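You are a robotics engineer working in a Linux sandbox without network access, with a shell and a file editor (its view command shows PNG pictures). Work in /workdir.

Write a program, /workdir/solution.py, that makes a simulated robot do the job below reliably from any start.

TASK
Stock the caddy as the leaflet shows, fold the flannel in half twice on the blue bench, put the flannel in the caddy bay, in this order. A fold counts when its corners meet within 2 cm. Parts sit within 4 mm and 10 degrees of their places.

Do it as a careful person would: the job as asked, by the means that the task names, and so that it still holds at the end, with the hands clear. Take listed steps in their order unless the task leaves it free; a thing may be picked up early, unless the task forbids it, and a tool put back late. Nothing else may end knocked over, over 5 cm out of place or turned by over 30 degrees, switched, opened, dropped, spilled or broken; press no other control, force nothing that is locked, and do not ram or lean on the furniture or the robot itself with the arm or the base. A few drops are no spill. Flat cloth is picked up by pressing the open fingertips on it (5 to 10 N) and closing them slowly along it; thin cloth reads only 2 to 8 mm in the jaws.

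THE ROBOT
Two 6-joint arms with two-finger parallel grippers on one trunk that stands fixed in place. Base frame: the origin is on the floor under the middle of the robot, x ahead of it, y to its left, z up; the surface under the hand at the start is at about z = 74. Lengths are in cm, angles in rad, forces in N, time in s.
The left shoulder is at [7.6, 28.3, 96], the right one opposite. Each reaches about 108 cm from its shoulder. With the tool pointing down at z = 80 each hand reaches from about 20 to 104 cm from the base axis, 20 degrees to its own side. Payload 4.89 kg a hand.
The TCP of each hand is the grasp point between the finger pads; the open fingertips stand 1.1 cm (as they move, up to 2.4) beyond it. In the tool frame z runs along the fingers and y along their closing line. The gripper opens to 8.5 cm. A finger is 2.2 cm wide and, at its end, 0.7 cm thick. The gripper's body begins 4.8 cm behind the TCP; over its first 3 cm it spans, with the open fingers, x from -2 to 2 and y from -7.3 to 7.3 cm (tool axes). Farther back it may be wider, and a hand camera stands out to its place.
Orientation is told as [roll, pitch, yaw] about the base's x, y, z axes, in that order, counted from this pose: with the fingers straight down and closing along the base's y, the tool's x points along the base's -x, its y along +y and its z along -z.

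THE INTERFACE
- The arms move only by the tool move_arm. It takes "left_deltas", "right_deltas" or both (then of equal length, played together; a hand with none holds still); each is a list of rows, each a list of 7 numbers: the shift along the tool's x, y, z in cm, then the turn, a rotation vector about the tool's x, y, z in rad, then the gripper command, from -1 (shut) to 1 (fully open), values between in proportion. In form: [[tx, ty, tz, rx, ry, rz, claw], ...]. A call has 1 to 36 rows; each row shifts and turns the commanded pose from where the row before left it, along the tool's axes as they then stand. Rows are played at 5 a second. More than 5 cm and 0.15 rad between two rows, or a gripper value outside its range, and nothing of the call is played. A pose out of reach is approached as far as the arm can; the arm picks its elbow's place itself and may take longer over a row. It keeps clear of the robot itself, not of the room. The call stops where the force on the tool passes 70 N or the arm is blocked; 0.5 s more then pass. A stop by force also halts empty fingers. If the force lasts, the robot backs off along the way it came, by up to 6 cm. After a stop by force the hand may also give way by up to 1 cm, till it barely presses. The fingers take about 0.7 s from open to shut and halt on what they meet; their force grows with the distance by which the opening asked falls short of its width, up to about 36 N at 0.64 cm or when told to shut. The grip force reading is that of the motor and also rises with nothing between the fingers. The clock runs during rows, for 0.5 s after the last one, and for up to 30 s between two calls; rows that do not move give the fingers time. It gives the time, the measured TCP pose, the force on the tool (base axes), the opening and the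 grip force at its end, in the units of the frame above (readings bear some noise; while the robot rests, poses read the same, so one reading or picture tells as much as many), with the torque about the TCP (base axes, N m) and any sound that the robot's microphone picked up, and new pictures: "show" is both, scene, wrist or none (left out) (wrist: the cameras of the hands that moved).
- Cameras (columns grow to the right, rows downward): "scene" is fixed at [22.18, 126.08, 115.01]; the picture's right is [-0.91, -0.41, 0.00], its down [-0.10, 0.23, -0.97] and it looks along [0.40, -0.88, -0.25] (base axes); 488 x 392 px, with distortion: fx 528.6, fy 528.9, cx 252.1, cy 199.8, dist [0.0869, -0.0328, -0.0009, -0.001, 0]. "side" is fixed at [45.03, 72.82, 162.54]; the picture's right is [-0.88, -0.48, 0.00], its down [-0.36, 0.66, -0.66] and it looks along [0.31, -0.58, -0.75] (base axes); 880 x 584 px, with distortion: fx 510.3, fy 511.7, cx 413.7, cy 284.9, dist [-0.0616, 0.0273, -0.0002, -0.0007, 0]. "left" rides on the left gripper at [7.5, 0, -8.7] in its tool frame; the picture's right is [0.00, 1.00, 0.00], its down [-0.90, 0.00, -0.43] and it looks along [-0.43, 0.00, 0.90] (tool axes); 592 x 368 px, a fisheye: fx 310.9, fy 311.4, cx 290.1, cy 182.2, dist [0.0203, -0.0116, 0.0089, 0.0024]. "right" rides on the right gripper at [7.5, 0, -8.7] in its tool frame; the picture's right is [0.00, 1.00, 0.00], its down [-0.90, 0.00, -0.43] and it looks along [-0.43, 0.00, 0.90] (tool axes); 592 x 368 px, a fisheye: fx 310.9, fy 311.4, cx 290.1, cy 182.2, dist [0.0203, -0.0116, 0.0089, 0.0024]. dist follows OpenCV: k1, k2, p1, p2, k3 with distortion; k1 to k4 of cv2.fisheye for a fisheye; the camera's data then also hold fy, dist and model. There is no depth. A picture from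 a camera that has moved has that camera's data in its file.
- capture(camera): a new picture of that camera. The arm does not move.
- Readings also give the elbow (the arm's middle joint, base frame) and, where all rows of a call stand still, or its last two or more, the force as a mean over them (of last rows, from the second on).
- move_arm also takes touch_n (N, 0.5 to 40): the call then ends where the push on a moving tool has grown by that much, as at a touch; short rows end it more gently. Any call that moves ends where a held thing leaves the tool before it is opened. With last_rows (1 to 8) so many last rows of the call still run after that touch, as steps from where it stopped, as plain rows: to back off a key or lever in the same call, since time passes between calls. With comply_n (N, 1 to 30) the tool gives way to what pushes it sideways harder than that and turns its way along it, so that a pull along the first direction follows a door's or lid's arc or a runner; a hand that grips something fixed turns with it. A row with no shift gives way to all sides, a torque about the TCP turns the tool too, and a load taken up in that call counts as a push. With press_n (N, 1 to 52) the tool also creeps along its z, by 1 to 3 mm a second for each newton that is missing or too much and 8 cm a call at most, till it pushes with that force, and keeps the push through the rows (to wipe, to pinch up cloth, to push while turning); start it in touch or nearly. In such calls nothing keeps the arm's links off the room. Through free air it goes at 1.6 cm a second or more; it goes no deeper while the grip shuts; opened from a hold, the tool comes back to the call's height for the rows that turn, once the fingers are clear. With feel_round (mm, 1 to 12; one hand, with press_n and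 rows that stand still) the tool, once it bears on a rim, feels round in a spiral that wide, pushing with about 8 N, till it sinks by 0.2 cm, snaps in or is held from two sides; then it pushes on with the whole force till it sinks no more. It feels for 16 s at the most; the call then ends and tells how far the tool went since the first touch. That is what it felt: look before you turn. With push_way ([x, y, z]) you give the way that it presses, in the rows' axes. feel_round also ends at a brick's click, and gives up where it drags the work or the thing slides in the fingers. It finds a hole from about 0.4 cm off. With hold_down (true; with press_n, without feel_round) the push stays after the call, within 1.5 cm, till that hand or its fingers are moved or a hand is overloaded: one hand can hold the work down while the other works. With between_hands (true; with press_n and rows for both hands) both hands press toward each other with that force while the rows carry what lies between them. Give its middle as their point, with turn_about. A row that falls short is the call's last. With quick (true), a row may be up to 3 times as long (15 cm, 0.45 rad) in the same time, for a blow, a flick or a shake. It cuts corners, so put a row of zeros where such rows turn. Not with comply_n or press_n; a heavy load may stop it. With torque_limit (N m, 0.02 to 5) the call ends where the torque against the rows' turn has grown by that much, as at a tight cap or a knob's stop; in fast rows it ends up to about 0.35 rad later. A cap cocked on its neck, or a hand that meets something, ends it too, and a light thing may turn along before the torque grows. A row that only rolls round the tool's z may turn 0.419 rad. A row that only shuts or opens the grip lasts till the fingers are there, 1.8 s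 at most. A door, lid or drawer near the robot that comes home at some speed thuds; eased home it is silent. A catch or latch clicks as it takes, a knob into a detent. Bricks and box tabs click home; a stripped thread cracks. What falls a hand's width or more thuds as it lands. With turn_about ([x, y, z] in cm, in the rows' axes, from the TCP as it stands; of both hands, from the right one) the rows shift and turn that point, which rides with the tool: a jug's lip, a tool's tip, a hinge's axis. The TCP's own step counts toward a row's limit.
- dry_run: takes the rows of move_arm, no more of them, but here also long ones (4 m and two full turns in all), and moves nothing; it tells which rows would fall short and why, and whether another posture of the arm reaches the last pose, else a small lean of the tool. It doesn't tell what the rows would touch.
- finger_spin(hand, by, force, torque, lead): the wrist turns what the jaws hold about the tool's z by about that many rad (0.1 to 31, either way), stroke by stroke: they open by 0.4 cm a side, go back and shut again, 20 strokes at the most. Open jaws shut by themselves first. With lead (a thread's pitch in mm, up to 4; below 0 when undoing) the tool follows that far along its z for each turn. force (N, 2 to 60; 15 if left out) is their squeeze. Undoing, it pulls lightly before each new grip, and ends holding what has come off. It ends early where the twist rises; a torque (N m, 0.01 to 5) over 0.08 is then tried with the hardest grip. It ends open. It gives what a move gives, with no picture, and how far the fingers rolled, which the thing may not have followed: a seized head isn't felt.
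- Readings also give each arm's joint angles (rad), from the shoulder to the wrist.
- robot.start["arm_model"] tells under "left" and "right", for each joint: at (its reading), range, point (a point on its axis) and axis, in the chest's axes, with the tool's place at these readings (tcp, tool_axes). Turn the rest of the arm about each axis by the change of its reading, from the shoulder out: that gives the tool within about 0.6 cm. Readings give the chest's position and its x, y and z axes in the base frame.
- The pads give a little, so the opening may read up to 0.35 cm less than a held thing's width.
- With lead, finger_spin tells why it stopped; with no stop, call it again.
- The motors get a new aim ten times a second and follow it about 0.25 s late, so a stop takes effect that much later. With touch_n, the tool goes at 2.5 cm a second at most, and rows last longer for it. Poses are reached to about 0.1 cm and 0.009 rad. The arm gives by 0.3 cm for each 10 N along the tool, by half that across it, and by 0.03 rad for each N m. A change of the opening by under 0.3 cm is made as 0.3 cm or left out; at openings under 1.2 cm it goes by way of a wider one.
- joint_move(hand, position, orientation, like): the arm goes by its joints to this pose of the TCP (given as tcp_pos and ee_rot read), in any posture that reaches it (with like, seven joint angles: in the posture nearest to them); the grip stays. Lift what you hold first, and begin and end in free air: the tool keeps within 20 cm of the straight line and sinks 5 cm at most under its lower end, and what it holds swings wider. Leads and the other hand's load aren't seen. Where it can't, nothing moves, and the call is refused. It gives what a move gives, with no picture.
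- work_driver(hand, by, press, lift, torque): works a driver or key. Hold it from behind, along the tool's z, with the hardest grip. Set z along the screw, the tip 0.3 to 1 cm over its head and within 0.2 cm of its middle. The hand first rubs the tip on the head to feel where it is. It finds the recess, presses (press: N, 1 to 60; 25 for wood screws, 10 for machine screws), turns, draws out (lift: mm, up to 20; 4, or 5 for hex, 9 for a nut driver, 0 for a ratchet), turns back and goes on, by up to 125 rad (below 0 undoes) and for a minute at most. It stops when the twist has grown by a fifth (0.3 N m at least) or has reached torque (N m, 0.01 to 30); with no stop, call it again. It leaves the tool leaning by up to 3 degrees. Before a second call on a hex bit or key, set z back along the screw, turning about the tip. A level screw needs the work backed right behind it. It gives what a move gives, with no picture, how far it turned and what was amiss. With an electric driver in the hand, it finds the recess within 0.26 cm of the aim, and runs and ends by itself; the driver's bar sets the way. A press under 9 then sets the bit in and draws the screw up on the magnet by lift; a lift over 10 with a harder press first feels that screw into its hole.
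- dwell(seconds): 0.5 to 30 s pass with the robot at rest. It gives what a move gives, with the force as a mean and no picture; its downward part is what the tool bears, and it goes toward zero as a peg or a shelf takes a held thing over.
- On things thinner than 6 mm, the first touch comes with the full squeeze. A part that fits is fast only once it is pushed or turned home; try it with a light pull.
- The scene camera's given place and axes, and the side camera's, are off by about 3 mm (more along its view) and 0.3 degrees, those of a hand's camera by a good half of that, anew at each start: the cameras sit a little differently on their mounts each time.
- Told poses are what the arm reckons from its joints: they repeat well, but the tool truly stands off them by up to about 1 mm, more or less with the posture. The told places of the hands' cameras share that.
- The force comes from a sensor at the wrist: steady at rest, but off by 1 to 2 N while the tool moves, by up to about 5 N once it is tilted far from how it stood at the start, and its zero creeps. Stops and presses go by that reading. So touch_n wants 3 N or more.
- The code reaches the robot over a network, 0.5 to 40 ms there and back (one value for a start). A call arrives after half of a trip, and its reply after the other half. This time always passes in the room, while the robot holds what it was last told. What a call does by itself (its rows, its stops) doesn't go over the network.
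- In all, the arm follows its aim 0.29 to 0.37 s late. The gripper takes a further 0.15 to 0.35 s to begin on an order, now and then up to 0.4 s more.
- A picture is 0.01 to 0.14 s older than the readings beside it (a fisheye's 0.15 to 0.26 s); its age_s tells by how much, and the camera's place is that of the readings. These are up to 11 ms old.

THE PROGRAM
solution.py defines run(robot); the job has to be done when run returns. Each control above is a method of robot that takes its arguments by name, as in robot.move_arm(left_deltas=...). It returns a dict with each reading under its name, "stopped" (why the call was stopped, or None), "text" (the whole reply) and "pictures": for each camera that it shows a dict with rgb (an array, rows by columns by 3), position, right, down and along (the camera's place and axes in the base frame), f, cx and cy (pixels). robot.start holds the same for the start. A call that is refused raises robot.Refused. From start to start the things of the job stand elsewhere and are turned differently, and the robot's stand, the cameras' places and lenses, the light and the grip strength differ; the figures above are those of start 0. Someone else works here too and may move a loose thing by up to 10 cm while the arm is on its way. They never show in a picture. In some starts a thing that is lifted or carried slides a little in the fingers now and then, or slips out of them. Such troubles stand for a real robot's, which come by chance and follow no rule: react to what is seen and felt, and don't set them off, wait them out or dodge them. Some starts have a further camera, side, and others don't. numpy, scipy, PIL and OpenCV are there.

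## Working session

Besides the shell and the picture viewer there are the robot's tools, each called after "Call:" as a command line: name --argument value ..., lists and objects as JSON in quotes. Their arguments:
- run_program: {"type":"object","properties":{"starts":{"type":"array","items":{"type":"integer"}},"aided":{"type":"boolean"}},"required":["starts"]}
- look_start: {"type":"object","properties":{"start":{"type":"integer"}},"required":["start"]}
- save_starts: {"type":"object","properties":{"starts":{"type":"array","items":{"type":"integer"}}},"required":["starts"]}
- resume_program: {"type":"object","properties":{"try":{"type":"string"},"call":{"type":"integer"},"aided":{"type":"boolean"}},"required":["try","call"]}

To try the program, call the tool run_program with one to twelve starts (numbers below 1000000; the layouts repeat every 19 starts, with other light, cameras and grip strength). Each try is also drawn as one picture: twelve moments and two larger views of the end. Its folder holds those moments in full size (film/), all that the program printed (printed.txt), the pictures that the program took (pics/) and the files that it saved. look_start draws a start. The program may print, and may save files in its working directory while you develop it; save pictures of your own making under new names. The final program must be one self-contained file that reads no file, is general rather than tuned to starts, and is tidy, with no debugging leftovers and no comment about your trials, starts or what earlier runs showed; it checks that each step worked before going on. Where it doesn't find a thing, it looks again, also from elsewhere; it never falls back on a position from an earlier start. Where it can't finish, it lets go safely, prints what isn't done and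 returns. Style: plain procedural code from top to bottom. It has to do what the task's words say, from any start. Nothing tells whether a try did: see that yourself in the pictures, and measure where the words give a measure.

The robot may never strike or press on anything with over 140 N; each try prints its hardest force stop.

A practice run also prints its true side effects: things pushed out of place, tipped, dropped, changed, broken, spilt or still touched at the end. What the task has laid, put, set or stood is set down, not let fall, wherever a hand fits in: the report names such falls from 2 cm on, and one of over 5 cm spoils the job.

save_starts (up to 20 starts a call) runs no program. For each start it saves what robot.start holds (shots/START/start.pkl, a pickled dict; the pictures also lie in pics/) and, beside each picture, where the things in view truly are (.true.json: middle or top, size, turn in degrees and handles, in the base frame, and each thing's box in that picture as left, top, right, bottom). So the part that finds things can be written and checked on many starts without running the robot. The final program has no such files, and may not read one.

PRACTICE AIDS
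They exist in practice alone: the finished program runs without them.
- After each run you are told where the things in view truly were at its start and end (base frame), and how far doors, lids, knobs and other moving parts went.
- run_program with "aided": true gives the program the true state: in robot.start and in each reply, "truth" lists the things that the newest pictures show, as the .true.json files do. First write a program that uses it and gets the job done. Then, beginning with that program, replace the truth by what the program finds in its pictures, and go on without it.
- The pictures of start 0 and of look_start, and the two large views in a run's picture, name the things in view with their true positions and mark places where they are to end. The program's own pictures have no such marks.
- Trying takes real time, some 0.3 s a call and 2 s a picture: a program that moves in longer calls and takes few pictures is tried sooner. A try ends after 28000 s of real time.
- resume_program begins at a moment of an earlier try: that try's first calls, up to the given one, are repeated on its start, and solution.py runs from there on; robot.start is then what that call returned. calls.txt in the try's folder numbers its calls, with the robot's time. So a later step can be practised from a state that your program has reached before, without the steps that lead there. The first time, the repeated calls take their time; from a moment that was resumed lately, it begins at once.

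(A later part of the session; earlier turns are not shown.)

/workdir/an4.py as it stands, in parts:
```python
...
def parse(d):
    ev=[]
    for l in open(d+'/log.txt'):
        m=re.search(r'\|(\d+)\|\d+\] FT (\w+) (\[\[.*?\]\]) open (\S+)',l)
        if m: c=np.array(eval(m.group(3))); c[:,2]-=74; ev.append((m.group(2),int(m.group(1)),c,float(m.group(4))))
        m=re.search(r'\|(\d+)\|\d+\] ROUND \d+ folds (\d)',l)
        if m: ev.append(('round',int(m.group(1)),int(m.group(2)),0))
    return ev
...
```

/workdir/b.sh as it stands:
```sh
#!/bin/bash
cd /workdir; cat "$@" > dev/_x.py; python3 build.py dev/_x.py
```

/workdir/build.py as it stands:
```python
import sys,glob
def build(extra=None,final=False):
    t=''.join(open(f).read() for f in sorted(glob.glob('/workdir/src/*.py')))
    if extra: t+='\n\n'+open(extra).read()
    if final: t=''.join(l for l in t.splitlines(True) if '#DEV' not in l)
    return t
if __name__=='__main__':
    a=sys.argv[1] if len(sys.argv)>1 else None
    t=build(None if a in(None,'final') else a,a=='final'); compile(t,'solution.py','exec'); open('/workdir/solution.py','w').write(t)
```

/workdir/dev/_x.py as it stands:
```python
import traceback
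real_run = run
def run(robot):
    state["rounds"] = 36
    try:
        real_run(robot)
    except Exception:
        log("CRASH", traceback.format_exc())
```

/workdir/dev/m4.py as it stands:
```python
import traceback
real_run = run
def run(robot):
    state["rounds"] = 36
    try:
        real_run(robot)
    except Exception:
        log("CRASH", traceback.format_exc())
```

```bash
cd /workdir && cat src/h_fold.py
```

```text
# ---------------------------------------------------------------- the flannel as a rectangle

# A box is (x, y, angle, length along that angle, width). Its corners go by two signs: far or near, left or right.
CORNERS = np.array([[-1, 1], [-1, -1], [1, 1], [1, -1]])
# The corners of the four layers, from the bottom up, by their signs along the ways of the two folds.
LAYERS = np.array([[1, 1], [-1, 1], [-1, -1], [1, -1]])
# How blunt a corner is when it is worth sweeping, and, layer by layer, when it is tucked under too far to fold with.
ROUGH, TUCKED = 0.75, np.array([1.0, 1.25, 1.25, 1.0])
# How far a tip that curls up seems to reach beyond its place, at the least.
CURLED = 0.5
OVERHANG, CORNER_OVERHANG = 2.8, 3.8
SIZES = ([(SHORT_SIDE, LONG_SIDE)], [(SHORT_SIDE / 2, LONG_SIDE), (LONG_SIDE / 2, SHORT_SIDE)], [(SHORT_SIDE / 2, LONG_SIDE / 2)])


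def turned(box):
    """The same rectangle as seen from each of its sides, the one that faces the robot first."""
    boxes = [np.r_[box[:2], wrap(box[2] + quarter * math.pi / 2), np.roll(box[3:], quarter)] for quarter in range(4)]
    return sorted(boxes, key=lambda box: abs(box[2]))


def facing(box, way):
    """The same rectangle with its length along this way."""
    return max(turned(box), key=lambda box: heading(box[2]) @ way)


def corner_of(box, signs):
    return box[:2] + (box[3:] / 2 * signs) @ frame(box[2])


def real_corner(points, box, signs):
    """Where this corner of the box is by the outline round it, and by how much the outline falls short of that place."""
    depths = box[3:] / 2 - (points - box[:2]) @ frame(box[2]).T * signs
    beside = (depths < 2.0) & (np.abs(depths[:, ::-1] - 5.5) < 2.5)
    apex = np.array([np.median(depth[near]) if near.any() else 0.0 for depth, near in zip(depths.T, beside.T)])
    return corner_of(box, signs) - (apex * signs) @ frame(box[2]), (depths - apex).sum(1).min() / math.sqrt(2)


def neat_box(points, folds, slack):
    """The rectangle that the outline makes, if it is that of the sheet after so many neat folds; else None.

    A side that overhangs the bench droops, so it is reckoned from the far side and the length seen before.
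    """
    middle, sizes, degrees = cv2.minAreaRect(points.astype(np.float32))
    fit = least_squares(lambda box: (np.abs((points - box[:2]) @ frame(box[2]).T) - box[3:] / 2).max(1),
                        [*middle, math.radians(degrees), *sizes], loss="cauchy", f_scale=0.3)
    box = turned(fit.x)[0]
    droops = all(overhang(corner_of(box, signs)) > -0.5 for signs in CORNERS[:2])
    ragged = np.percentile(np.abs(fit.fun), 90)
    log("BOX", folds, box, "ragged %.2f" % ragged, np.array([real_corner(points, box, signs)[1] for signs in CORNERS]), droops)  #DEV
    for length, width in (size for pair in SIZES[folds] for size in (pair, pair[::-1])):
        excess = box[3:] - (length, width)
        if ragged < 1.5 and excess.max() < slack and excess[0] > -1.8 - 2.5 * droops and excess[1] > -1.8:
            if droops and length > 20.0:
                length = np.clip(state.get("length", length), length, length + 0.8 * folds)
                return np.r_[box[:2] + (box[3] - length) / 2 * heading(box[2]), box[2], length, box[4]]
            return box
    return None


def corner_toward(points, box, way):
    """The corner of the box that lies this way from its middle, as (place, way inward, how blunt)."""
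    signs = np.sign(frame(box[2]) @ way)
    xy, blunt = real_corner(points, box, signs)
    return xy, -unit(signs) @ frame(box[2]), blunt


def far_curls(box):
    """Looks at the far corners from low down, where a tip that curls up seems to reach beyond its place. Gives how far, left and right."""
    way = heading(box[2])
    camera = at_height(box[:2] + (box[3] / 2 - 20.0) * way, BENCH_Z + 12.0)
    park("right")
    move("left", *camera_pose(camera, box[2], 0.6 * way), 0.0, step=4.8, rest=2)
    points, curls = flannel_outline([look("left")])[0], []
    move("left", place_of("left") + 10.0 * UP)
    for corner in (corner_of(box, signs) for signs in CORNERS[2:]):
        beyond, aside = frame(bearing(corner - camera[:2])) @ (points - corner).T
        curls.append(beyond[np.abs(aside) < 1.5].max(initial=-3.0))
    log("CURLS", np.array(curls)); ft("curls")  #DEV
    return curls


def plan_folds(points, box):
    """The ways of the two folds, the first from the near side, and by how much the corners fall short of being fit for them.

    One far corner ends on top and turned over: it lies snug if it curls up now, but stands up if it curls under.
    """
    options = []
    for ways, curl in zip((frame(box[2]) * [[1], [-1]], frame(box[2])), far_curls(box)):
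        blunts = np.array([corner_toward(points, box, signs @ ways)[2] for signs in LAYERS])
        excess = max((blunts - TUCKED).max(), 0.3 * (curl < CURLED))
        options.append((np.maximum(blunts - 0.35, 0.0) ** 2 @ (4.0, 1.0, 1.3, 3.0) + 5.0 * (excess > 0) - min(curl, 1.5), ways, excess))
        log("PLAN", round(options[-1][0], 2), blunts, ways.ravel(), round(curl, 2), round(excess, 2))  #DEV
    return min(options, key=lambda option: option[0])[1:]


def corner_shift(points, real, seen, seen_real, corner):
    """How far the outline round this corner has moved, from the first points to those seen now."""
    part = real & (np.linalg.norm(points - corner, axis=1) < 8.0)
    normals, shift = inward_ways(points)[part], np.zeros(2)
    alike = normals @ inward_ways(seen)[seen_real].T > 0.9
    for slack in (3.0, 1.5, 0.8):
        gaps = np.linalg.norm(points[part, None] + shift - seen[seen_real], axis=-1) + 99 * ~alike
        found = gaps.min(1, initial=99) < slack
        if found.sum() < 30:
            raise Trouble("the flannel is not where it was")
        moves = (seen[seen_real][gaps.argmin(1)] - points[part])[found]
        shift = least_squares(lambda shift: np.r_[((moves - shift) * normals[found]).sum(1), shift], shift, loss="soft_l1", f_scale=0.15).x
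    log("shift", corner, shift, found.sum(), len(found))  #DEV
    return shift


# ---------------------------------------------------------------- smoothing the flannel's corners

def holding_down(hand, start, inward, balls):
    """A pose that has this hand's fingertips on the cloth inward of `start`, clear of things and of the other arm's balls; or None."""
    for lean, gap in itertools.product(np.arange(0.0, 0.55, 0.1), (7.0, 8.5)):
        pose = tip_pose(hand, start + gap * inward, 0.0, bearing(-inward), -lean * inward)
        if pose and gap_between(balls, arm_balls(hand, *pose)) > 1.0 and overlap(arm_balls(hand, *pose)[:-6], TALLEST) == 0:
            return pose
    return None


def sweep_corner(xy, inward, blunt):
    """Sweeps the shut fingertips just over the cloth and out over this corner, so that a tip which is turned up lies out again.

    The other hand holds the flannel down meanwhile, since the lightest touch would drag it along.
    """
    hand = "left" if inward[1] < 0 else "right"
    run = (2.0 * max(blunt, 1.3) + 3.0) * inward
    start = xy + run - 0.8 * inward
    farther = max(start, start - run, key=lambda place: np.linalg.norm(place - shoulder(hand)[:2]))
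    pose = tip_pose(hand, farther, 0.0, wrap(bearing(inward) + math.pi / 2, math.pi), 0.0)
    pose = pose and (pose[0] + at_height(start - farther, 0.0), pose[1])
    poses = {OTHER[hand]: pose and holding_down(OTHER[hand], start, inward, arm_balls(hand, *pose)), hand: pose}
    if not all(poses.values()):
        log("NOSWEEP", xy, inward)  #DEV
        return
    come_over(poses, 0.0, 3.0)
    for each, (position, axes) in poses.items():
        move(each, position - 0.6 * UP, axes, step=0.4, touch_n=3.0)
        if each != hand:
            move(each, rest=2, press_n=7.0, hold_down=True)
    log("IRON", hand, xy, round(blunt, 1), round(place_of(hand)[2] - position[2], 2))  #DEV
    ft("pinned", True)  #DEV
    position[2] = place_of(hand)[2] + 0.25
    travel({hand: [(position, axes), (position - at_height(run, 0.0),)]}, step=0.6)
    ft("ironing", True)  #DEV
    withdraw(*HANDS)
    ft("ironed", True)  #DEV


def hem_turned_back(box):
    """Whether the last pictures show a sharp line across the far half of this box, as where the top layer's hem lies turned back."""
    grid = np.stack(np.meshgrid(np.arange(-0.8, box[3] / 2 - 1.0, STRIDE), np.arange(2.5 - box[4] / 2, box[4] / 2 - 2.5, STRIDE)), -1)
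    points = np.dstack([box[:2] + grid @ frame(box[2]), np.full(grid.shape[:2], BENCH_Z)])
    shades = [np.log(sample(view["rgb"][..., 0], project(view, points)) + 5.0) for view in state["views"]]
    lines = [np.abs(ndimage.gaussian_filter(shade, (8.0, 2.0), order=(0, 2)))[:, 8:-8].max(1) / STRIDE ** 2 for shade in shades]
    log("HEM", np.percentile(lines, 75, axis=1))  #DEV
    return np.percentile(lines, 75, axis=1).min() > 0.45


# ---------------------------------------------------------------- sliding the flannel to the bench's edge

def room_of(box, places):
    """How clear of things this rectangle is at each (x, y, angle), and how far inside the bench's edges."""
    shape = strip(AHEAD, (-box[3] / 2, box[3] / 2), (box[4] / 2,) * 2) @ [1, 1j]
    points = (places[..., :2] @ [1, 1j])[..., None] + np.exp(1j * places[..., 2:]) * shape
    points = np.stack([points.real, points.imag], -1)
    return map_value(state["room"], points, 9.0).min(-1), map_value(state["inside"], points, -9.0).min(-1)


def berth(box, slant, beyond):
    """The (x, y, angle), clear of things, at which the rectangle stands at a slant to the bench's near edge and so far beyond it.

    With no overhang it stands far enough in to turn without a corner catching on that edge.
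    """
    point, angle = state["front"]
    depth = box[3:] / 2 @ np.abs(heading(slant)) - beyond if beyond else np.linalg.norm(box[3:]) / 2 + 2.0
    places = np.array([[*point + np.array([depth, aside]) @ frame(angle), angle + slant] for aside in np.arange(-20.0, 20.0, 0.5)])
    detour = 0.05 * np.abs(places[:, 1] - box[1]) + 0.1 * np.maximum(np.abs(places[:, 1]) - 3.0, 0.0)
    return places[np.argmax(np.minimum(room_of(box, places)[0], 4.0) - detour)]


def plan_slide(box, goal, presses, yaw):
    """The cheapest way to slide the rectangle, turn it and slide it on to its goal, with the hands at these places of it.

    The hands end at this yaw. Gives the cost and the hands' poses on the way; None for these if it would run into something.
    """
    turn = np.array([0.0, 0.0, wrap(goal[2] - box[2])])
    vias = [box[:2], *goal[:2] + box_points(np.arange(0.0, 17.0, 1.0), np.arange(-10.0, 15.0, 2.0), (0,))[:, :2]]
    routes = np.array([[box[:3], [*via, box[2]], [*via, box[2]] + turn, [*goal[:2], box[2]] + turn] for via in vias])
    room, inside = room_of(box, np.linspace(routes[:, :-1], routes[:, 1:], 7, axis=2).reshape(len(vias), -1, 3))
    costs = (0.06 * np.linalg.norm(np.diff(routes[..., :2], axis=1), axis=2).sum(1) - np.minimum(room, 2.0).mean(1)
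             - np.minimum(room.min(1), 2.0) - np.minimum(inside.min(1) + CORNER_OVERHANG, 0.0)
             - 2.0 * abs(turn[2]) * np.minimum(inside[:, 7:14].min(1) - 1.5, 0.0))
    clear = room.min(1) > np.minimum(room[:, 0], 0.7) - 0.5
    options = [(math.inf, None)]
    for index in np.argsort(costs + 99 * ~clear)[:min(12, clear.sum())]:
        legs = [np.linspace(start, end, 1 + math.ceil(np.linalg.norm((end - start) * [1, 1, 20]) / 4))[1:]
                for start, end in zip(routes[index], routes[index][1:])]
        try:
            stages = [tip_poses({hand: (place[:2] + offset @ frame(place[2]), 0.0, place[2] - box[2] - turn[2] + yaw, 0.0)
                                 for hand, offset in presses.items()}, slack=0) for place in np.vstack([box[:3], *legs])]
        except Trouble:
            continue
        lean = max(np.linalg.norm(yaw_and_lean(pose[1])[1]) for stage in stages for pose in stage.values())
        options.append((costs[index] + 3.0 * lean + 0.3 * abs(yaw - turn[2]), stages))
    return min(options, key=lambda option: option[0])


def slide(options, width):
    """Presses the fingertips on the flannel and slides it by the best of these (box, goal, presses, yaw). Gives its turn, or None."""
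    (cost, stages), box, goal = min(((plan_slide(*option), *option[:2]) for option in options), key=lambda plan: plan[0][0])
    log("slide", round(cost, 2), box, goal)  #DEV
    if stages is None:
        return None
    hands = list(stages[0])
    if len(hands) == 1:
        park(OTHER[hands[0]])
    come_over(stages[0], width, 3.0)
    for hand, (position, axes) in stages[0].items():
        move(hand, position - (0.5 + TIP - tip_length(width)) * UP, axes, step=0.4, touch_n=3.0)
    ft("pressed", True)  #DEV
    sunk = {hand: (place_of(hand) - stages[0][hand][0])[2] * UP for hand in hands}
    travel({hand: [(None,)] + [(stage[hand][0] + sunk[hand], stage[hand][1]) for stage in stages[1:]] for hand in hands}, step=1.5, press_n=5.0)
    ft("slid", True)  #DEV
    withdraw(*hands)
    state["flannel"] = goal[:2]
    return wrap(goal[2] - box[2])


def berth_side(box, folds):
    """Turns the sheet or the halved sheet square to the bench's near edge; once it is so, slides it until its near side overhangs."""
    turn = wrap(state["front"][1] - box[2])
    goal = berth(box, 0.0, OVERHANG * (abs(turn) < 0.35))
    if overhang(box[:2]) < -box[3] / 2:
        state["length"] = box[3]
    if folds == 1:
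        return slide([(box, goal, {hand: sign * SIDE[hand] * (box[3] / 2 - 6.5) * AHEAD for hand in HANDS}, yaw)
                      for sign in (1, -1) for yaw in (math.pi / 4, -math.pi / 4)], 0.0)
    if abs(turn) < 0.35:
        lead = np.sign((goal - box[:3])[:2] @ heading(box[2])) * (box[3] / 2 - 7.0)
        return slide([(box, goal, {hand: np.array([lead, SIDE[hand] * (box[4] / 2 - 6.5)]) for hand in HANDS}, 0.0)], 0.0)
    return slide([(box, goal, {hand: 10.5 * SIDE[hand] * across(heading(-box[2] - turn / 2)) for hand in HANDS}, turn / 2)], 0.0)


def berth_corner(box):
    """Turns the folded flannel's near left corner to the bench's near edge; once it is so, slides it until that corner overhangs."""
    turn = wrap(state["front"][1] + math.pi / 4 - box[2])
    goal = berth(box, math.pi / 4, CORNER_OVERHANG * (abs(turn) < 0.5))
    return slide([(box, goal, {"right": (box[3:] / 2 - 7.0) * [-1, 1]}, yaw) for yaw in (math.pi / 2, -math.pi / 2)], OPEN)


# ---------------------------------------------------------------- folding the flannel

PITCH = 0.75
# The length that the bend of a fold takes up.
LOOP = 1.0


def slanted(hand, xy, height, angle, pitch, splay):
    """The pose whose fingertips are there and close in the upright plane along `angle`: pitched that way, and swung inward by `splay`."""
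    way = heading(angle)
    axes = tool_axes(0.0, pitch * way) @ DOWN @ tool_axes(angle - SIDE[hand] * math.pi / 2, -SIDE[hand] * splay * across(way))
    return at_height(xy, BENCH_Z + height) - TIP * axes[:, 2], axes


def steer(stages, angle, splay, **options):
    """Takes the fingertips through stages of ({hand: xy}, height, pitch, opening). Tells whether nothing stopped them."""
    return travel({hand: [(*slanted(hand, spots[hand], height, angle, pitch, splay), width) for spots, height, pitch, width in stages]
                   for hand in stages[0][0]}, **options)


def moved(spots, shift):
    return {hand: xy + shift for hand, xy in spots.items()}


def apart(spots):
    """These places of the hands, drawn apart far enough for the hands to turn."""
    return {hand: xy + 6.0 * (len(spots) - 1) * SIDE[hand] * LEFT for hand, xy in spots.items()}


def edge_spot(xy, angle):
    """Where the line from xy along this angle is just short of the bench's near edge."""
    return xy + (overhang(xy) - 0.3) / math.cos(angle - state["front"][1]) * heading(angle)


def scooping(spots, angle, back, height, width):
    """The stage that has the lower fingertips so far back from these spots and so high."""
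    shift = width / 2 * heading(PITCH) + (TIP - tip_length(width)) * heading(PITCH - math.pi / 2)
    return moved(spots, (shift[0] - back) * heading(angle)), height + shift[1], PITCH, width


def take_by_faces(spots, angle, splay):
    """Brings one finger of each hand up under the overhanging flannel and shuts the other on it from above."""
    first, *rest = scooping(spots, angle, 5.0, 10.0, OPEN)
    if not (steer([(apart(first), *rest)], angle, splay, step=4.5)
            and steer([scooping(spots, angle, 4.5, -3.8, OPEN)], angle, splay, step=3.0, rest=1)):
        raise Trouble("an arm was stopped on its way to the flannel")
    steps = [(0.0, -3.8, OPEN)] * 2 + [(0.1, -2.4, OPEN), (0.4, -0.8, OPEN)] + [(0.4, -0.6, width) for width in np.arange(7.8, 2.5, -0.5)]
    steps += [(0.3, -0.2, 2.2), (0.2, 0.1, 1.6), (0.1, 0.4, 1.2), (0.0, 0.7, 0.0)]
    steer([scooping(spots, angle, *step) for step in steps], angle, splay, step=1.2, rest=5)
    [look(h) for h in spots]; rel("gripped", spots)  #DEV
    if not all(holds(hand) for hand in spots):
        back_off(spots, angle, splay)
        raise Trouble("the fingers did not catch the flannel")


def back_off(spots, angle, splay):
    """Lets go of the flannel where it was taken by its faces."""
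    steer([(spots, 0.9, PITCH, None)], angle, splay, step=1.5)
    steer([scooping(spots, angle, 0.7, -1.0, 3.5)] * 4 + [scooping(spots, angle, 6.0, -1.0, 3.5), scooping(spots, angle, 6.0, 10.0, 3.5)],
          angle, splay, step=1.5)


def smooth_down(spots, height, angle, pitch, splay, stroke, width):
    """Opens the fingers to this width, and with one of them strokes the end that they held over, in an arc that ends at this shift."""
    way, level = unit(stroke), math.copysign(0.12, stroke @ heading(angle))
    level = max(pitch, level, key=lambda pitch: pitch / level)
    steer([(spots, height, pitch, 1.2)] * 3 + [(moved(spots, (width / 2 - 0.6) * way), height + 0.9, pitch, width)] * 3, angle, splay, step=1.0)
    rel("opened", spots)  #DEV
    steer([(moved(spots, width / 2 * way + share * stroke), height + rise, level, None) for share, rise in ((0.35, 0.9), (0.7, 0.4), (1.0, -0.2))],
          angle, splay, step=0.6)
    rel("stroked", spots)  #DEV
    withdraw(*spots)


def flip_stages(starts, ends, pitch, *sweeps):
    """Stages on the arc from the starts over to the ends, by the angle swept."""
    radius = max(np.linalg.norm(ends[hand] - starts[hand]) for hand in HANDS) / 2
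    return [({hand: ends[hand] + (1 + math.cos(sweep)) / 2 * (starts[hand] - ends[hand]) for hand in HANDS},
             np.interp(sweep, (0, 2), (0.9, 1.5)) + 0.6 * radius * math.sin(sweep), np.interp(sweep, (0.3, 2.8), (PITCH, pitch)), None)
            for sweep in sweeps]


def plan_flip(points, box, free):
    """Where the fingertips take the box's near side, where they lay it so that its corners meet the far ones, and how deep they bite.

    The hands in `free` are on sides that end in the sheet's own corners; they keep off these, and the fold goes by them.
    """
    axes = frame(box[2])
    corners = {(end, hand): axes @ (real_corner(points, box, np.array([end, SIDE[hand]]))[0] - box[:2]) for end in (-1, 1) for hand in HANDS}
    aside = np.mean([corners[1, hand][1] - corners[-1, hand][1] for hand in free])
    spots, ends, bites = {}, {}, []
    for hand in HANDS:
        near = np.array([-box[3] / 2, corners[-1, hand][1] - SIDE[hand] * (3.6 if hand in free else 2.2)])
        spots[hand] = edge_spot(box[:2] + near @ axes, box[2])
        bites.append((spots[hand] - box[:2]) @ axes[0] - near[0])
        far = corners[1, hand if hand in free else free[0]][0]
        ends[hand] = box[:2] + np.array([far - bites[-1] - LOOP, near[1] + aside]) @ axes
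    log("bites", np.array(bites), "spots", *spots.values(), "ends", *ends.values(), "aside %.2f" % aside)  #DEV
    return spots, ends, max(bites)


def flip(points, box, free):
    """Takes the overhanging side by its faces and lays it over onto the far side.

    Where the far side is hard to reach, the hands first draw the flannel nearer. Pictures from the top of the arc, before and after
    the grip, tell how far the grip dragged the flannel: by that much the far side is nearer, and the bite is deeper too.
    """
    spots, ends, bite = plan_flip(points, box, free)
    angle, inward = box[2], heading(box[2])
    splay = 0.25 if box[4] < 20.0 else 0.05
    options = [(pitch + 2.0 * max(pitch - 0.1, 0.0) + 0.07 * draw, draw, pitch)
               for draw in range(0, int(box[3] / 2 - 5)) for pitch in np.arange(-0.3, 0.6, 0.1)
               if min(spare_reach(hand, *slanted(hand, ends[hand] + (bite + 1.0 - draw) * inward, 1.5, angle, pitch, splay)) for hand in HANDS) > 1.0]
    if not options:
        raise Trouble("the flannel's far side is out of reach")
    _, draw, pitch = min(options)
    log("flip draw", draw, "pitch", round(pitch, 2))  #DEV
    (tops, height, top_pitch, _), = flip_stages(spots, ends, pitch, 1.9)
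    steer([(apart(tops), height + 5.0, top_pitch, 0.0), (tops, height, top_pitch, 0.0)], angle, splay, step=4.5, rest=2)
    before = [(*flannel_outline([look(hand)]), corner_of(box, [1, SIDE[hand]])) for hand in HANDS]
    if max(np.linalg.norm(corner_shift(points, True, *sight)) for sight in before) > 1.3:
        raise Trouble("the flannel is not where it was")
    take_by_faces(spots, angle, splay)
    starts, ends = moved(spots, -draw * inward), moved(ends, -draw * inward)
    state["flannel"] = box[:2] + (box[3] / 4 - draw) * inward
    try:
        if not steer(flip_stages(starts, ends, pitch, 0.0, 0.4, 0.8, 1.2, 1.6, 1.9), angle, splay, step=1.5, rest=2) or not all(map(holds, HANDS)):
            raise Trouble("the flannel slipped out of the fingers")
        rel("top", HANDS)  #DEV
        shifts = np.array([corner_shift(outline - draw * inward, real, *flannel_outline([look(hand)]), corner - draw * inward)
                           for hand, (outline, real, corner) in zip(HANDS, before)]) @ frame(angle).T
        if np.abs(shifts).max() > 2.5:
            raise Trouble("the flannel is not where it was")
        ends = {hand: ends[hand] + np.array([2.0 * shift[0], shifts[:, 1].mean()]) @ frame(angle) for hand, shift in zip(HANDS, shifts)}
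        bite -= shifts[:, 0].mean()
        if not steer(flip_stages(starts, ends, pitch, 2.2, 2.5, 2.8, math.pi), angle, splay, step=1.2, rest=2) or not all(map(holds, HANDS)):
            raise Trouble("the flannel slipped out of the fingers")
    except Trouble:
        swept = math.acos(np.clip(1 - 2 * (tip_of("left")[:2] - starts["left"]) @ inward / ((ends["left"] - starts["left"]) @ inward), -1, 1))
        steer(flip_stages(starts, ends, pitch, *np.linspace(swept, 0.0, 6)), angle, splay, step=1.5)
        back_off(starts, angle, splay)
        raise
    [look(h) for h in HANDS]; rel("down", HANDS)  #DEV
    smooth_down(ends, 1.5, angle, pitch, splay, (bite + 0.2) * inward, 3.4)


# ---------------------------------------------------------------- putting the flannel away

BAY_SIZE = np.array([21.0, 21.4])
BAY_FLOOR = 0.5


def check_caddy():
    """Looks whether the caddy still stands where it did, and follows it if not."""
    caddy = spot_caddy([view_from_above("right", state["caddy"][:2] + 10.0 * AHEAD, 26.0, 0.0)])
    log("CADDY", caddy, state["caddy"])  #DEV
    if caddy is not None and 2.0 < np.linalg.norm((caddy - state["caddy"])[:2]) < 12.0 and abs(wrap(caddy[2] - state["caddy"][2])) < 0.5:
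        state["caddy"] = caddy


def put_in_bay(points, box):
    """Takes all layers by their overhanging open corner, hangs the folded flannel and lays it square in the middle of the bay."""
    park("left")
    check_caddy()
    angle = box[2] - math.pi / 4
    tip = points[points @ heading(angle) < (points @ heading(angle)).min() + 0.3].mean(0)
    spots = {"right": edge_spot(tip, angle)}
    bite, reach = np.linalg.norm(spots["right"] - tip), np.linalg.norm(spots["right"] - box[:2])
    free = reach + np.linalg.norm(box[3:]) / 2
    take_by_faces(spots, angle, 0.0)
    new_angle = state["caddy"][2] + wrap(-state["caddy"][2], math.pi / 2) - math.pi / 4
    way, hold = heading(new_angle), {"right": (0.0, math.pi / 2)}
    end = from_caddy(state["caddy"], BAY_MIDDLE)[:2] - (reach - 0.9) * way
    log("bay", end, "bite %.1f free %.1f" % (bite, free))  #DEV
    swing(hold, [(spots["right"] + run * free * heading(angle), height * free, angle, tilt)
                 for run, height, tilt in ((0.1, 0.3, PITCH), (0.4, 0.8, 0.5), (0.7, 1.3, 0.3))], step=1.8)
    rel("raised", spots)  #DEV
    swing(hold, [(end + free * way, free + 6.0, new_angle, 0.3)], rest=4)
    rel("hung", spots)  #DEV
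    swing(hold, [(end + run * free * way, BAY_FLOOR + 1.5 + height * free, new_angle, tilt)
                 for run, height, tilt in ((1.0, 0.92, 0.3), (0.55, 0.6, 0.4), (0.2, 0.25, 0.45), (0.0, 0.0, 0.45))], step=1.2)
    look("right"); rel("laid", spots)  #DEV
    smooth_down({"right": end}, BAY_FLOOR + 1.5, new_angle, 0.45, 0.0, -(bite - 0.5) * way, 2.0)


def flannel_on_caddy():
    """Looks down into the caddy. Gives the flannel's points in and over it, from the bay's middle and in the caddy's axes."""
    middle = from_caddy(state["caddy"], BAY_MIDDLE)[:2]
    view = view_from_above("right", middle + 3.0 * AHEAD, 22.0, 0.0)
    orange = to_map(view, coloured(view, "flannel") & (view["red"] > 0.63) & (view["blue"] < -0.8), BENCH_Z + 1.2) > 0.5
    cloth = largest(cv2.morphologyEx(orange.astype(np.uint8), cv2.MORPH_OPEN, disc(6)) > 0)
    return (MAP_XY[cloth & caddy_map(2.0)] - middle) @ frame(state["caddy"][2]).T


def press_in_bay(spot, width):
    """The pose that has the right hand's fingertips on the bay's floor at this place; the hand comes to 4 cm above it."""
    poses = tip_poses({"right": (from_caddy(state["caddy"], BAY_MIDDLE + spot)[:2], BAY_FLOOR, 0.0, 0.0)}, slack=0)
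    come_over(poses, width, 4.0)
    return poses


def centre_in_bay():
    """Checks that the folded flannel lies in the bay, and slides it to the middle where it is near a wall."""
    for _ in range(4):
        cloth = flannel_on_caddy()
        log("INBAY", len(cloth) * CELL ** 2, cloth.min(0, initial=99), cloth.max(0, initial=-99)); ft("inbay")  #DEV
        if not 0.75 < len(cloth) * CELL ** 2 / (SHORT_SIDE * LONG_SIDE / 4) < 1.3:
            break
        offset = (cloth.min(0) + cloth.max(0)) / 2
        if (np.abs(cloth) < BAY_SIZE / 2).all() and np.linalg.norm(offset) < 2.0:
            return
        (position, axes), = press_in_bay(offset, 6.0).values()
        move("right", position - UP, axes, step=0.4, touch_n=3.0)
        travel({"right": [(None,), (place_of("right") - at_height(offset @ frame(state["caddy"][2]), 0.0),)]}, step=0.6, press_n=5.0)
        withdraw("right")
    raise Trouble("the flannel does not lie folded in the bay")


def fetch_back():
    """If the flannel has come down in the bay, pinches it up and lays it on the bench again."""
    cloth = flannel_on_caddy()
    within = cloth[(np.abs(cloth) < BAY_SIZE / 2 - [3.0, 5.5]).all(1)]
    log("FETCH", len(cloth), len(within))  #DEV
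    if len(within) * CELL ** 2 > 10.0:
        if pinch(press_in_bay(within[np.linalg.norm(within - cloth.mean(0), axis=1).argmin()], 5.0), 5.0, 7.0):
            raise Trouble("the fingers did not catch the flannel")
        carry({"right": [(tip_of("right")[:2], 28.0, 0.0, 0.0)]})
        state["inward", "right"] = math.pi / 2
        draw_out("right")
        release("right")
```

```bash
cd /workdir && ./b.sh dev/m4.py && python3 -c "import ast;ast.parse(open('solution.py').read())" && cat an3.py && nproc
```

```text
import sys,re,glob,numpy as np,itertools
np.set_printoptions(precision=1,suppress=True,linewidth=200,sign=' ')
# an3.py RUNGLOB [regex] : compact log with corner distances
pat=sys.argv[2] if len(sys.argv)>2 else 'FT|ROUND|BOX|TROUBLE|END|CRASH|shift|bites|flip|slide|bay|REL'
for d in sorted(glob.glob('runs/'+sys.argv[1]+'*')):
    print('==',d[5:])
    for l in open(d+'/log.txt'):
        if ' mv ' in l or not re.search(pat,l): continue
        l=re.sub(r'^\[(\d+)\|(\d+)\|\d+\]',r'\2',l.rstrip()); l=re.sub(r' +',' ',l).replace('np.float64','').replace('array','').replace('[ ','[').replace(' ]',']')
        m=re.search(r'FT (\w+) (\[\[.*?\]\]) open (\S+) top (\S+)',l)
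        if m:
            c=np.array(eval(m.group(2))); D=np.linalg.norm(c[:,None]-c,axis=-1); s=[D[i,(i+1)%4] for i in range(4)]
            f1=min(max(s[0],s[2]),max(s[1],s[3])); c[:,2]-=74
            l=f"{l.split()[0]} {m.group(1)} "+' '.join('(%.1f %.1f %.1f)'%tuple(p) for p in c)+f" f1 {f1:.1f} f2 {D.max():.1f} o{m.group(3)} t{float(m.group(4))-74:.1f}"
        print(l[:200])
2
```

Call:
run_program --starts '[128,131,135,136]' --aided true

```text
start 128: the program ran to its end; ended at 811 s after 506 calls; force stops 0; side effects: none; picture: runs/056_start128/film.png
truly, at the start (base frame, cm): cream jar middle [75.0, 46.2, 76.3], turned -120.0 degrees; welt brush middle [82.5, -6.5, 75.9], turned 64.0 degrees; suede eraser middle [70.9, 28.3, 75.7], turned 81.0 degrees; white dauber middle [65.3, 21.8, 76.9], turned -8.0 degrees; red dauber middle [92.6, 42.8, 76.9], turned -17.0 degrees; flannel middle [88.2, 16.8, 76.0], its own corners [[97.0, 23.4, 76.9], [90.8, 15.5, 74.1], [91.3, 6.1, 77.2], [82.4, 25.6, 74.1]], 25% lying open; blue bench top [94.7, -4.7, 74.0], turned -90.0 degrees; caddy bay top [86.2, -38.2, 74.5], turned -90.0 degrees; dauber block middle [67.2, 12.3, 75.0], turned -90.0 degrees; laces middle [72.2, 71.5, 74.9], turned -85.0 degrees
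truly, at the end (base frame, cm): cream jar middle [70.9, -30.4, 76.8], turned -123.0 degrees; welt brush middle [72.6, -39.3, 76.4], turned 90.0 degrees; suede eraser middle [68.9, -39.4, 76.2], turned 90.0 degrees; white dauber middle [69.0, -46.8, 77.3], turned -23.0 degrees; red dauber middle [72.8, -46.8, 77.3], turned -40.0 degrees; flannel middle [86.5, -37.1, 74.9], its own corners [[78.8, -29.9, 75.0], [78.2, -30.7, 75.6], [78.6, -30.5, 74.8], [79.0, -29.7, 74.6]], 26% lying open; blue bench top [94.7, -4.7, 74.0], turned -90.0 degrees; caddy bay top [86.2, -38.2, 74.5], turned -90.0 degrees; laces middle [72.2, 71.5, 74.9], turned -85.0 degrees
truly, parts that move: spares box inner wall turns from 90 (shut) to 0 (open) degrees: -0 at the start, -0 to -0 on the way, -0 at the end

start 131: the program ran to its end; ended at 1936 s after 1052 calls; force stops 4, the hardest at 86 N; side effects: none; picture: runs/056_start131/film.png
truly, at the start (base frame, cm): cream jar middle [74.6, 52.7, 76.3], turned -26.0 degrees; welt brush middle [68.0, 43.5, 75.9], turned 108.0 degrees; suede eraser middle [63.5, 27.5, 75.7], turned 46.0 degrees; white dauber middle [70.5, 22.1, 76.9], turned 94.0 degrees; red dauber middle [76.8, 45.1, 76.9], turned 48.0 degrees; flannel middle [88.5, 28.0, 76.0], its own corners [[95.5, 37.2, 75.6], [92.8, 27.5, 74.1], [96.1, 17.4, 75.4], [80.2, 33.2, 74.1]], 26% lying open; blue bench top [89.7, 0.3, 74.0], turned -90.0 degrees; caddy bay top [81.2, -33.2, 74.5], turned -90.0 degrees; dauber block middle [62.2, 17.3, 75.0], turned -90.0 degrees; laces middle [67.2, 76.5, 74.9], turned -85.0 degrees; nail tin middle [77.2, 76.5, 74.8], turned -90.0 degrees; shine caddy middle [77.4, -33.2, 75.5], turned -90.0 degrees
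truly, at the end (base frame, cm): cream jar middle [66.0, -25.6, 76.8], turned 66.0 degrees; welt brush middle [67.8, -34.3, 76.4], turned 90.0 degrees; suede eraser middle [63.9, -34.5, 76.2], turned 90.0 degrees; white dauber middle [64.0, -41.9, 77.3], turned 65.0 degrees; red dauber middle [67.9, -41.8, 77.3], turned 44.0 degrees; flannel middle [80.9, -33.2, 75.1], its own corners [[72.8, -26.1, 74.7], [73.7, -26.9, 75.7], [73.5, -26.4, 75.9], [76.4, -25.0, 77.0]], 26% lying open; blue bench top [89.7, 0.3, 74.0], turned -90.0 degrees; caddy bay top [81.2, -33.2, 74.5], turned -90.0 degrees; dauber block middle [62.1, 17.6, 75.0], turned -90.0 degrees; shine caddy middle [77.4, -33.2, 75.5], turned -90.0 degrees

start 135: the program ran to its end; ended at 1014 s after 562 calls; force stops 0; side effects: none; picture: runs/056_start135/film.png
truly, at the start (base frame, cm): cream jar middle [74.0, 41.1, 76.3], turned -98.0 degrees; welt brush middle [63.6, 42.3, 75.9], turned 80.0 degrees; suede eraser middle [84.0, 29.5, 75.7], turned 106.0 degrees; white dauber middle [64.5, 23.6, 76.9], turned -138.0 degrees; red dauber middle [72.5, 29.5, 76.9], turned 75.0 degrees; flannel middle [85.1, 15.5, 75.8], its own corners [[93.5, 23.2, 75.6], [88.7, 13.6, 74.1], [84.8, 4.0, 79.2], [77.6, 22.0, 74.1]], 28% lying open; blue bench top [89.7, -9.7, 74.0], turned -90.0 degrees; caddy bay top [81.2, -43.2, 74.5], turned -90.0 degrees; dauber block middle [62.2, 7.3, 75.0], turned -90.0 degrees; laces middle [67.2, 66.5, 74.9], turned -85.0 degrees; shine caddy middle [77.4, -43.2, 75.5], turned -90.0 degrees
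truly, at the end (base frame, cm): cream jar middle [66.0, -35.5, 76.8], turned -41.0 degrees; welt brush middle [67.9, -44.4, 76.4], turned 90.0 degrees; suede eraser middle [63.9, -44.2, 76.2], turned 90.0 degrees; white dauber middle [64.1, -51.7, 77.3], turned -154.0 degrees; red dauber middle [67.8, -51.7, 77.3], turned 37.0 degrees; flannel middle [81.3, -42.0, 74.9], its own corners [[73.7, -34.8, 75.3], [74.3, -35.2, 76.2], [73.1, -34.9, 74.6], [73.3, -35.0, 75.4]], 26% lying open; blue bench top [89.7, -9.7, 74.0], turned -90.0 degrees; caddy bay top [81.2, -43.2, 74.5], turned -90.0 degrees; laces middle [67.2, 66.5, 74.9], turned -85.0 degrees; shine caddy middle [77.4, -43.2, 75.5], turned -90.0 degrees; glue middle [67.2, 76.0, 74.9], turned -85.0 degrees

start 136: the program ran to its end; ended at 1065 s after 616 calls; force stops 0; side effects: none; picture: runs/056_start136/film.png
truly, at the start (base frame, cm): cream jar middle [83.5, 7.5, 76.3], turned 99.0 degrees; welt brush middle [75.2, 29.7, 75.9], turned -81.0 degrees; suede eraser middle [92.1, 49.5, 75.7], turned -81.0 degrees; white dauber middle [68.5, 35.9, 76.9], turned -30.0 degrees; red dauber middle [73.5, 3.4, 76.9], turned 169.0 degrees; flannel middle [94.5, 20.1, 76.0], its own corners [[104.7, 25.0, 75.9], [98.3, 17.6, 74.1], [93.8, 11.4, 78.2], [89.0, 27.5, 74.1]], 26% lying open; blue bench top [94.7, -4.7, 74.0], turned -90.0 degrees; caddy bay top [86.2, -38.2, 74.5], turned -90.0 degrees; dauber block middle [67.2, 12.3, 75.0], turned -90.0 degrees
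truly, at the end (base frame, cm): cream jar middle [70.8, -30.4, 76.8], turned 160.0 degrees; welt brush middle [72.7, -39.4, 76.4], turned -90.0 degrees; suede eraser middle [68.9, -39.4, 76.2], turned -90.0 degrees; white dauber middle [68.9, -46.8, 77.3], turned -60.0 degrees; red dauber middle [72.8, -46.9, 77.3], turned 154.0 degrees; flannel middle [85.3, -38.1, 75.1], its own corners [[78.3, -30.3, 75.3], [78.3, -30.4, 74.8], [78.2, -30.4, 74.6], [79.1, -29.9, 75.5]], 26% lying open; blue bench top [94.7, -4.7, 74.0], turned -90.0 degrees; caddy bay top [86.2, -38.2, 74.5], turned -90.0 degrees; laces middle [72.2, 71.5, 74.9], turned -85.0 degrees
truly, parts that move: spares box inner wall turns from 90 (shut) to 0 (open) degrees: -0 at the start, -0 to -0 on the way, -0 at the end
```

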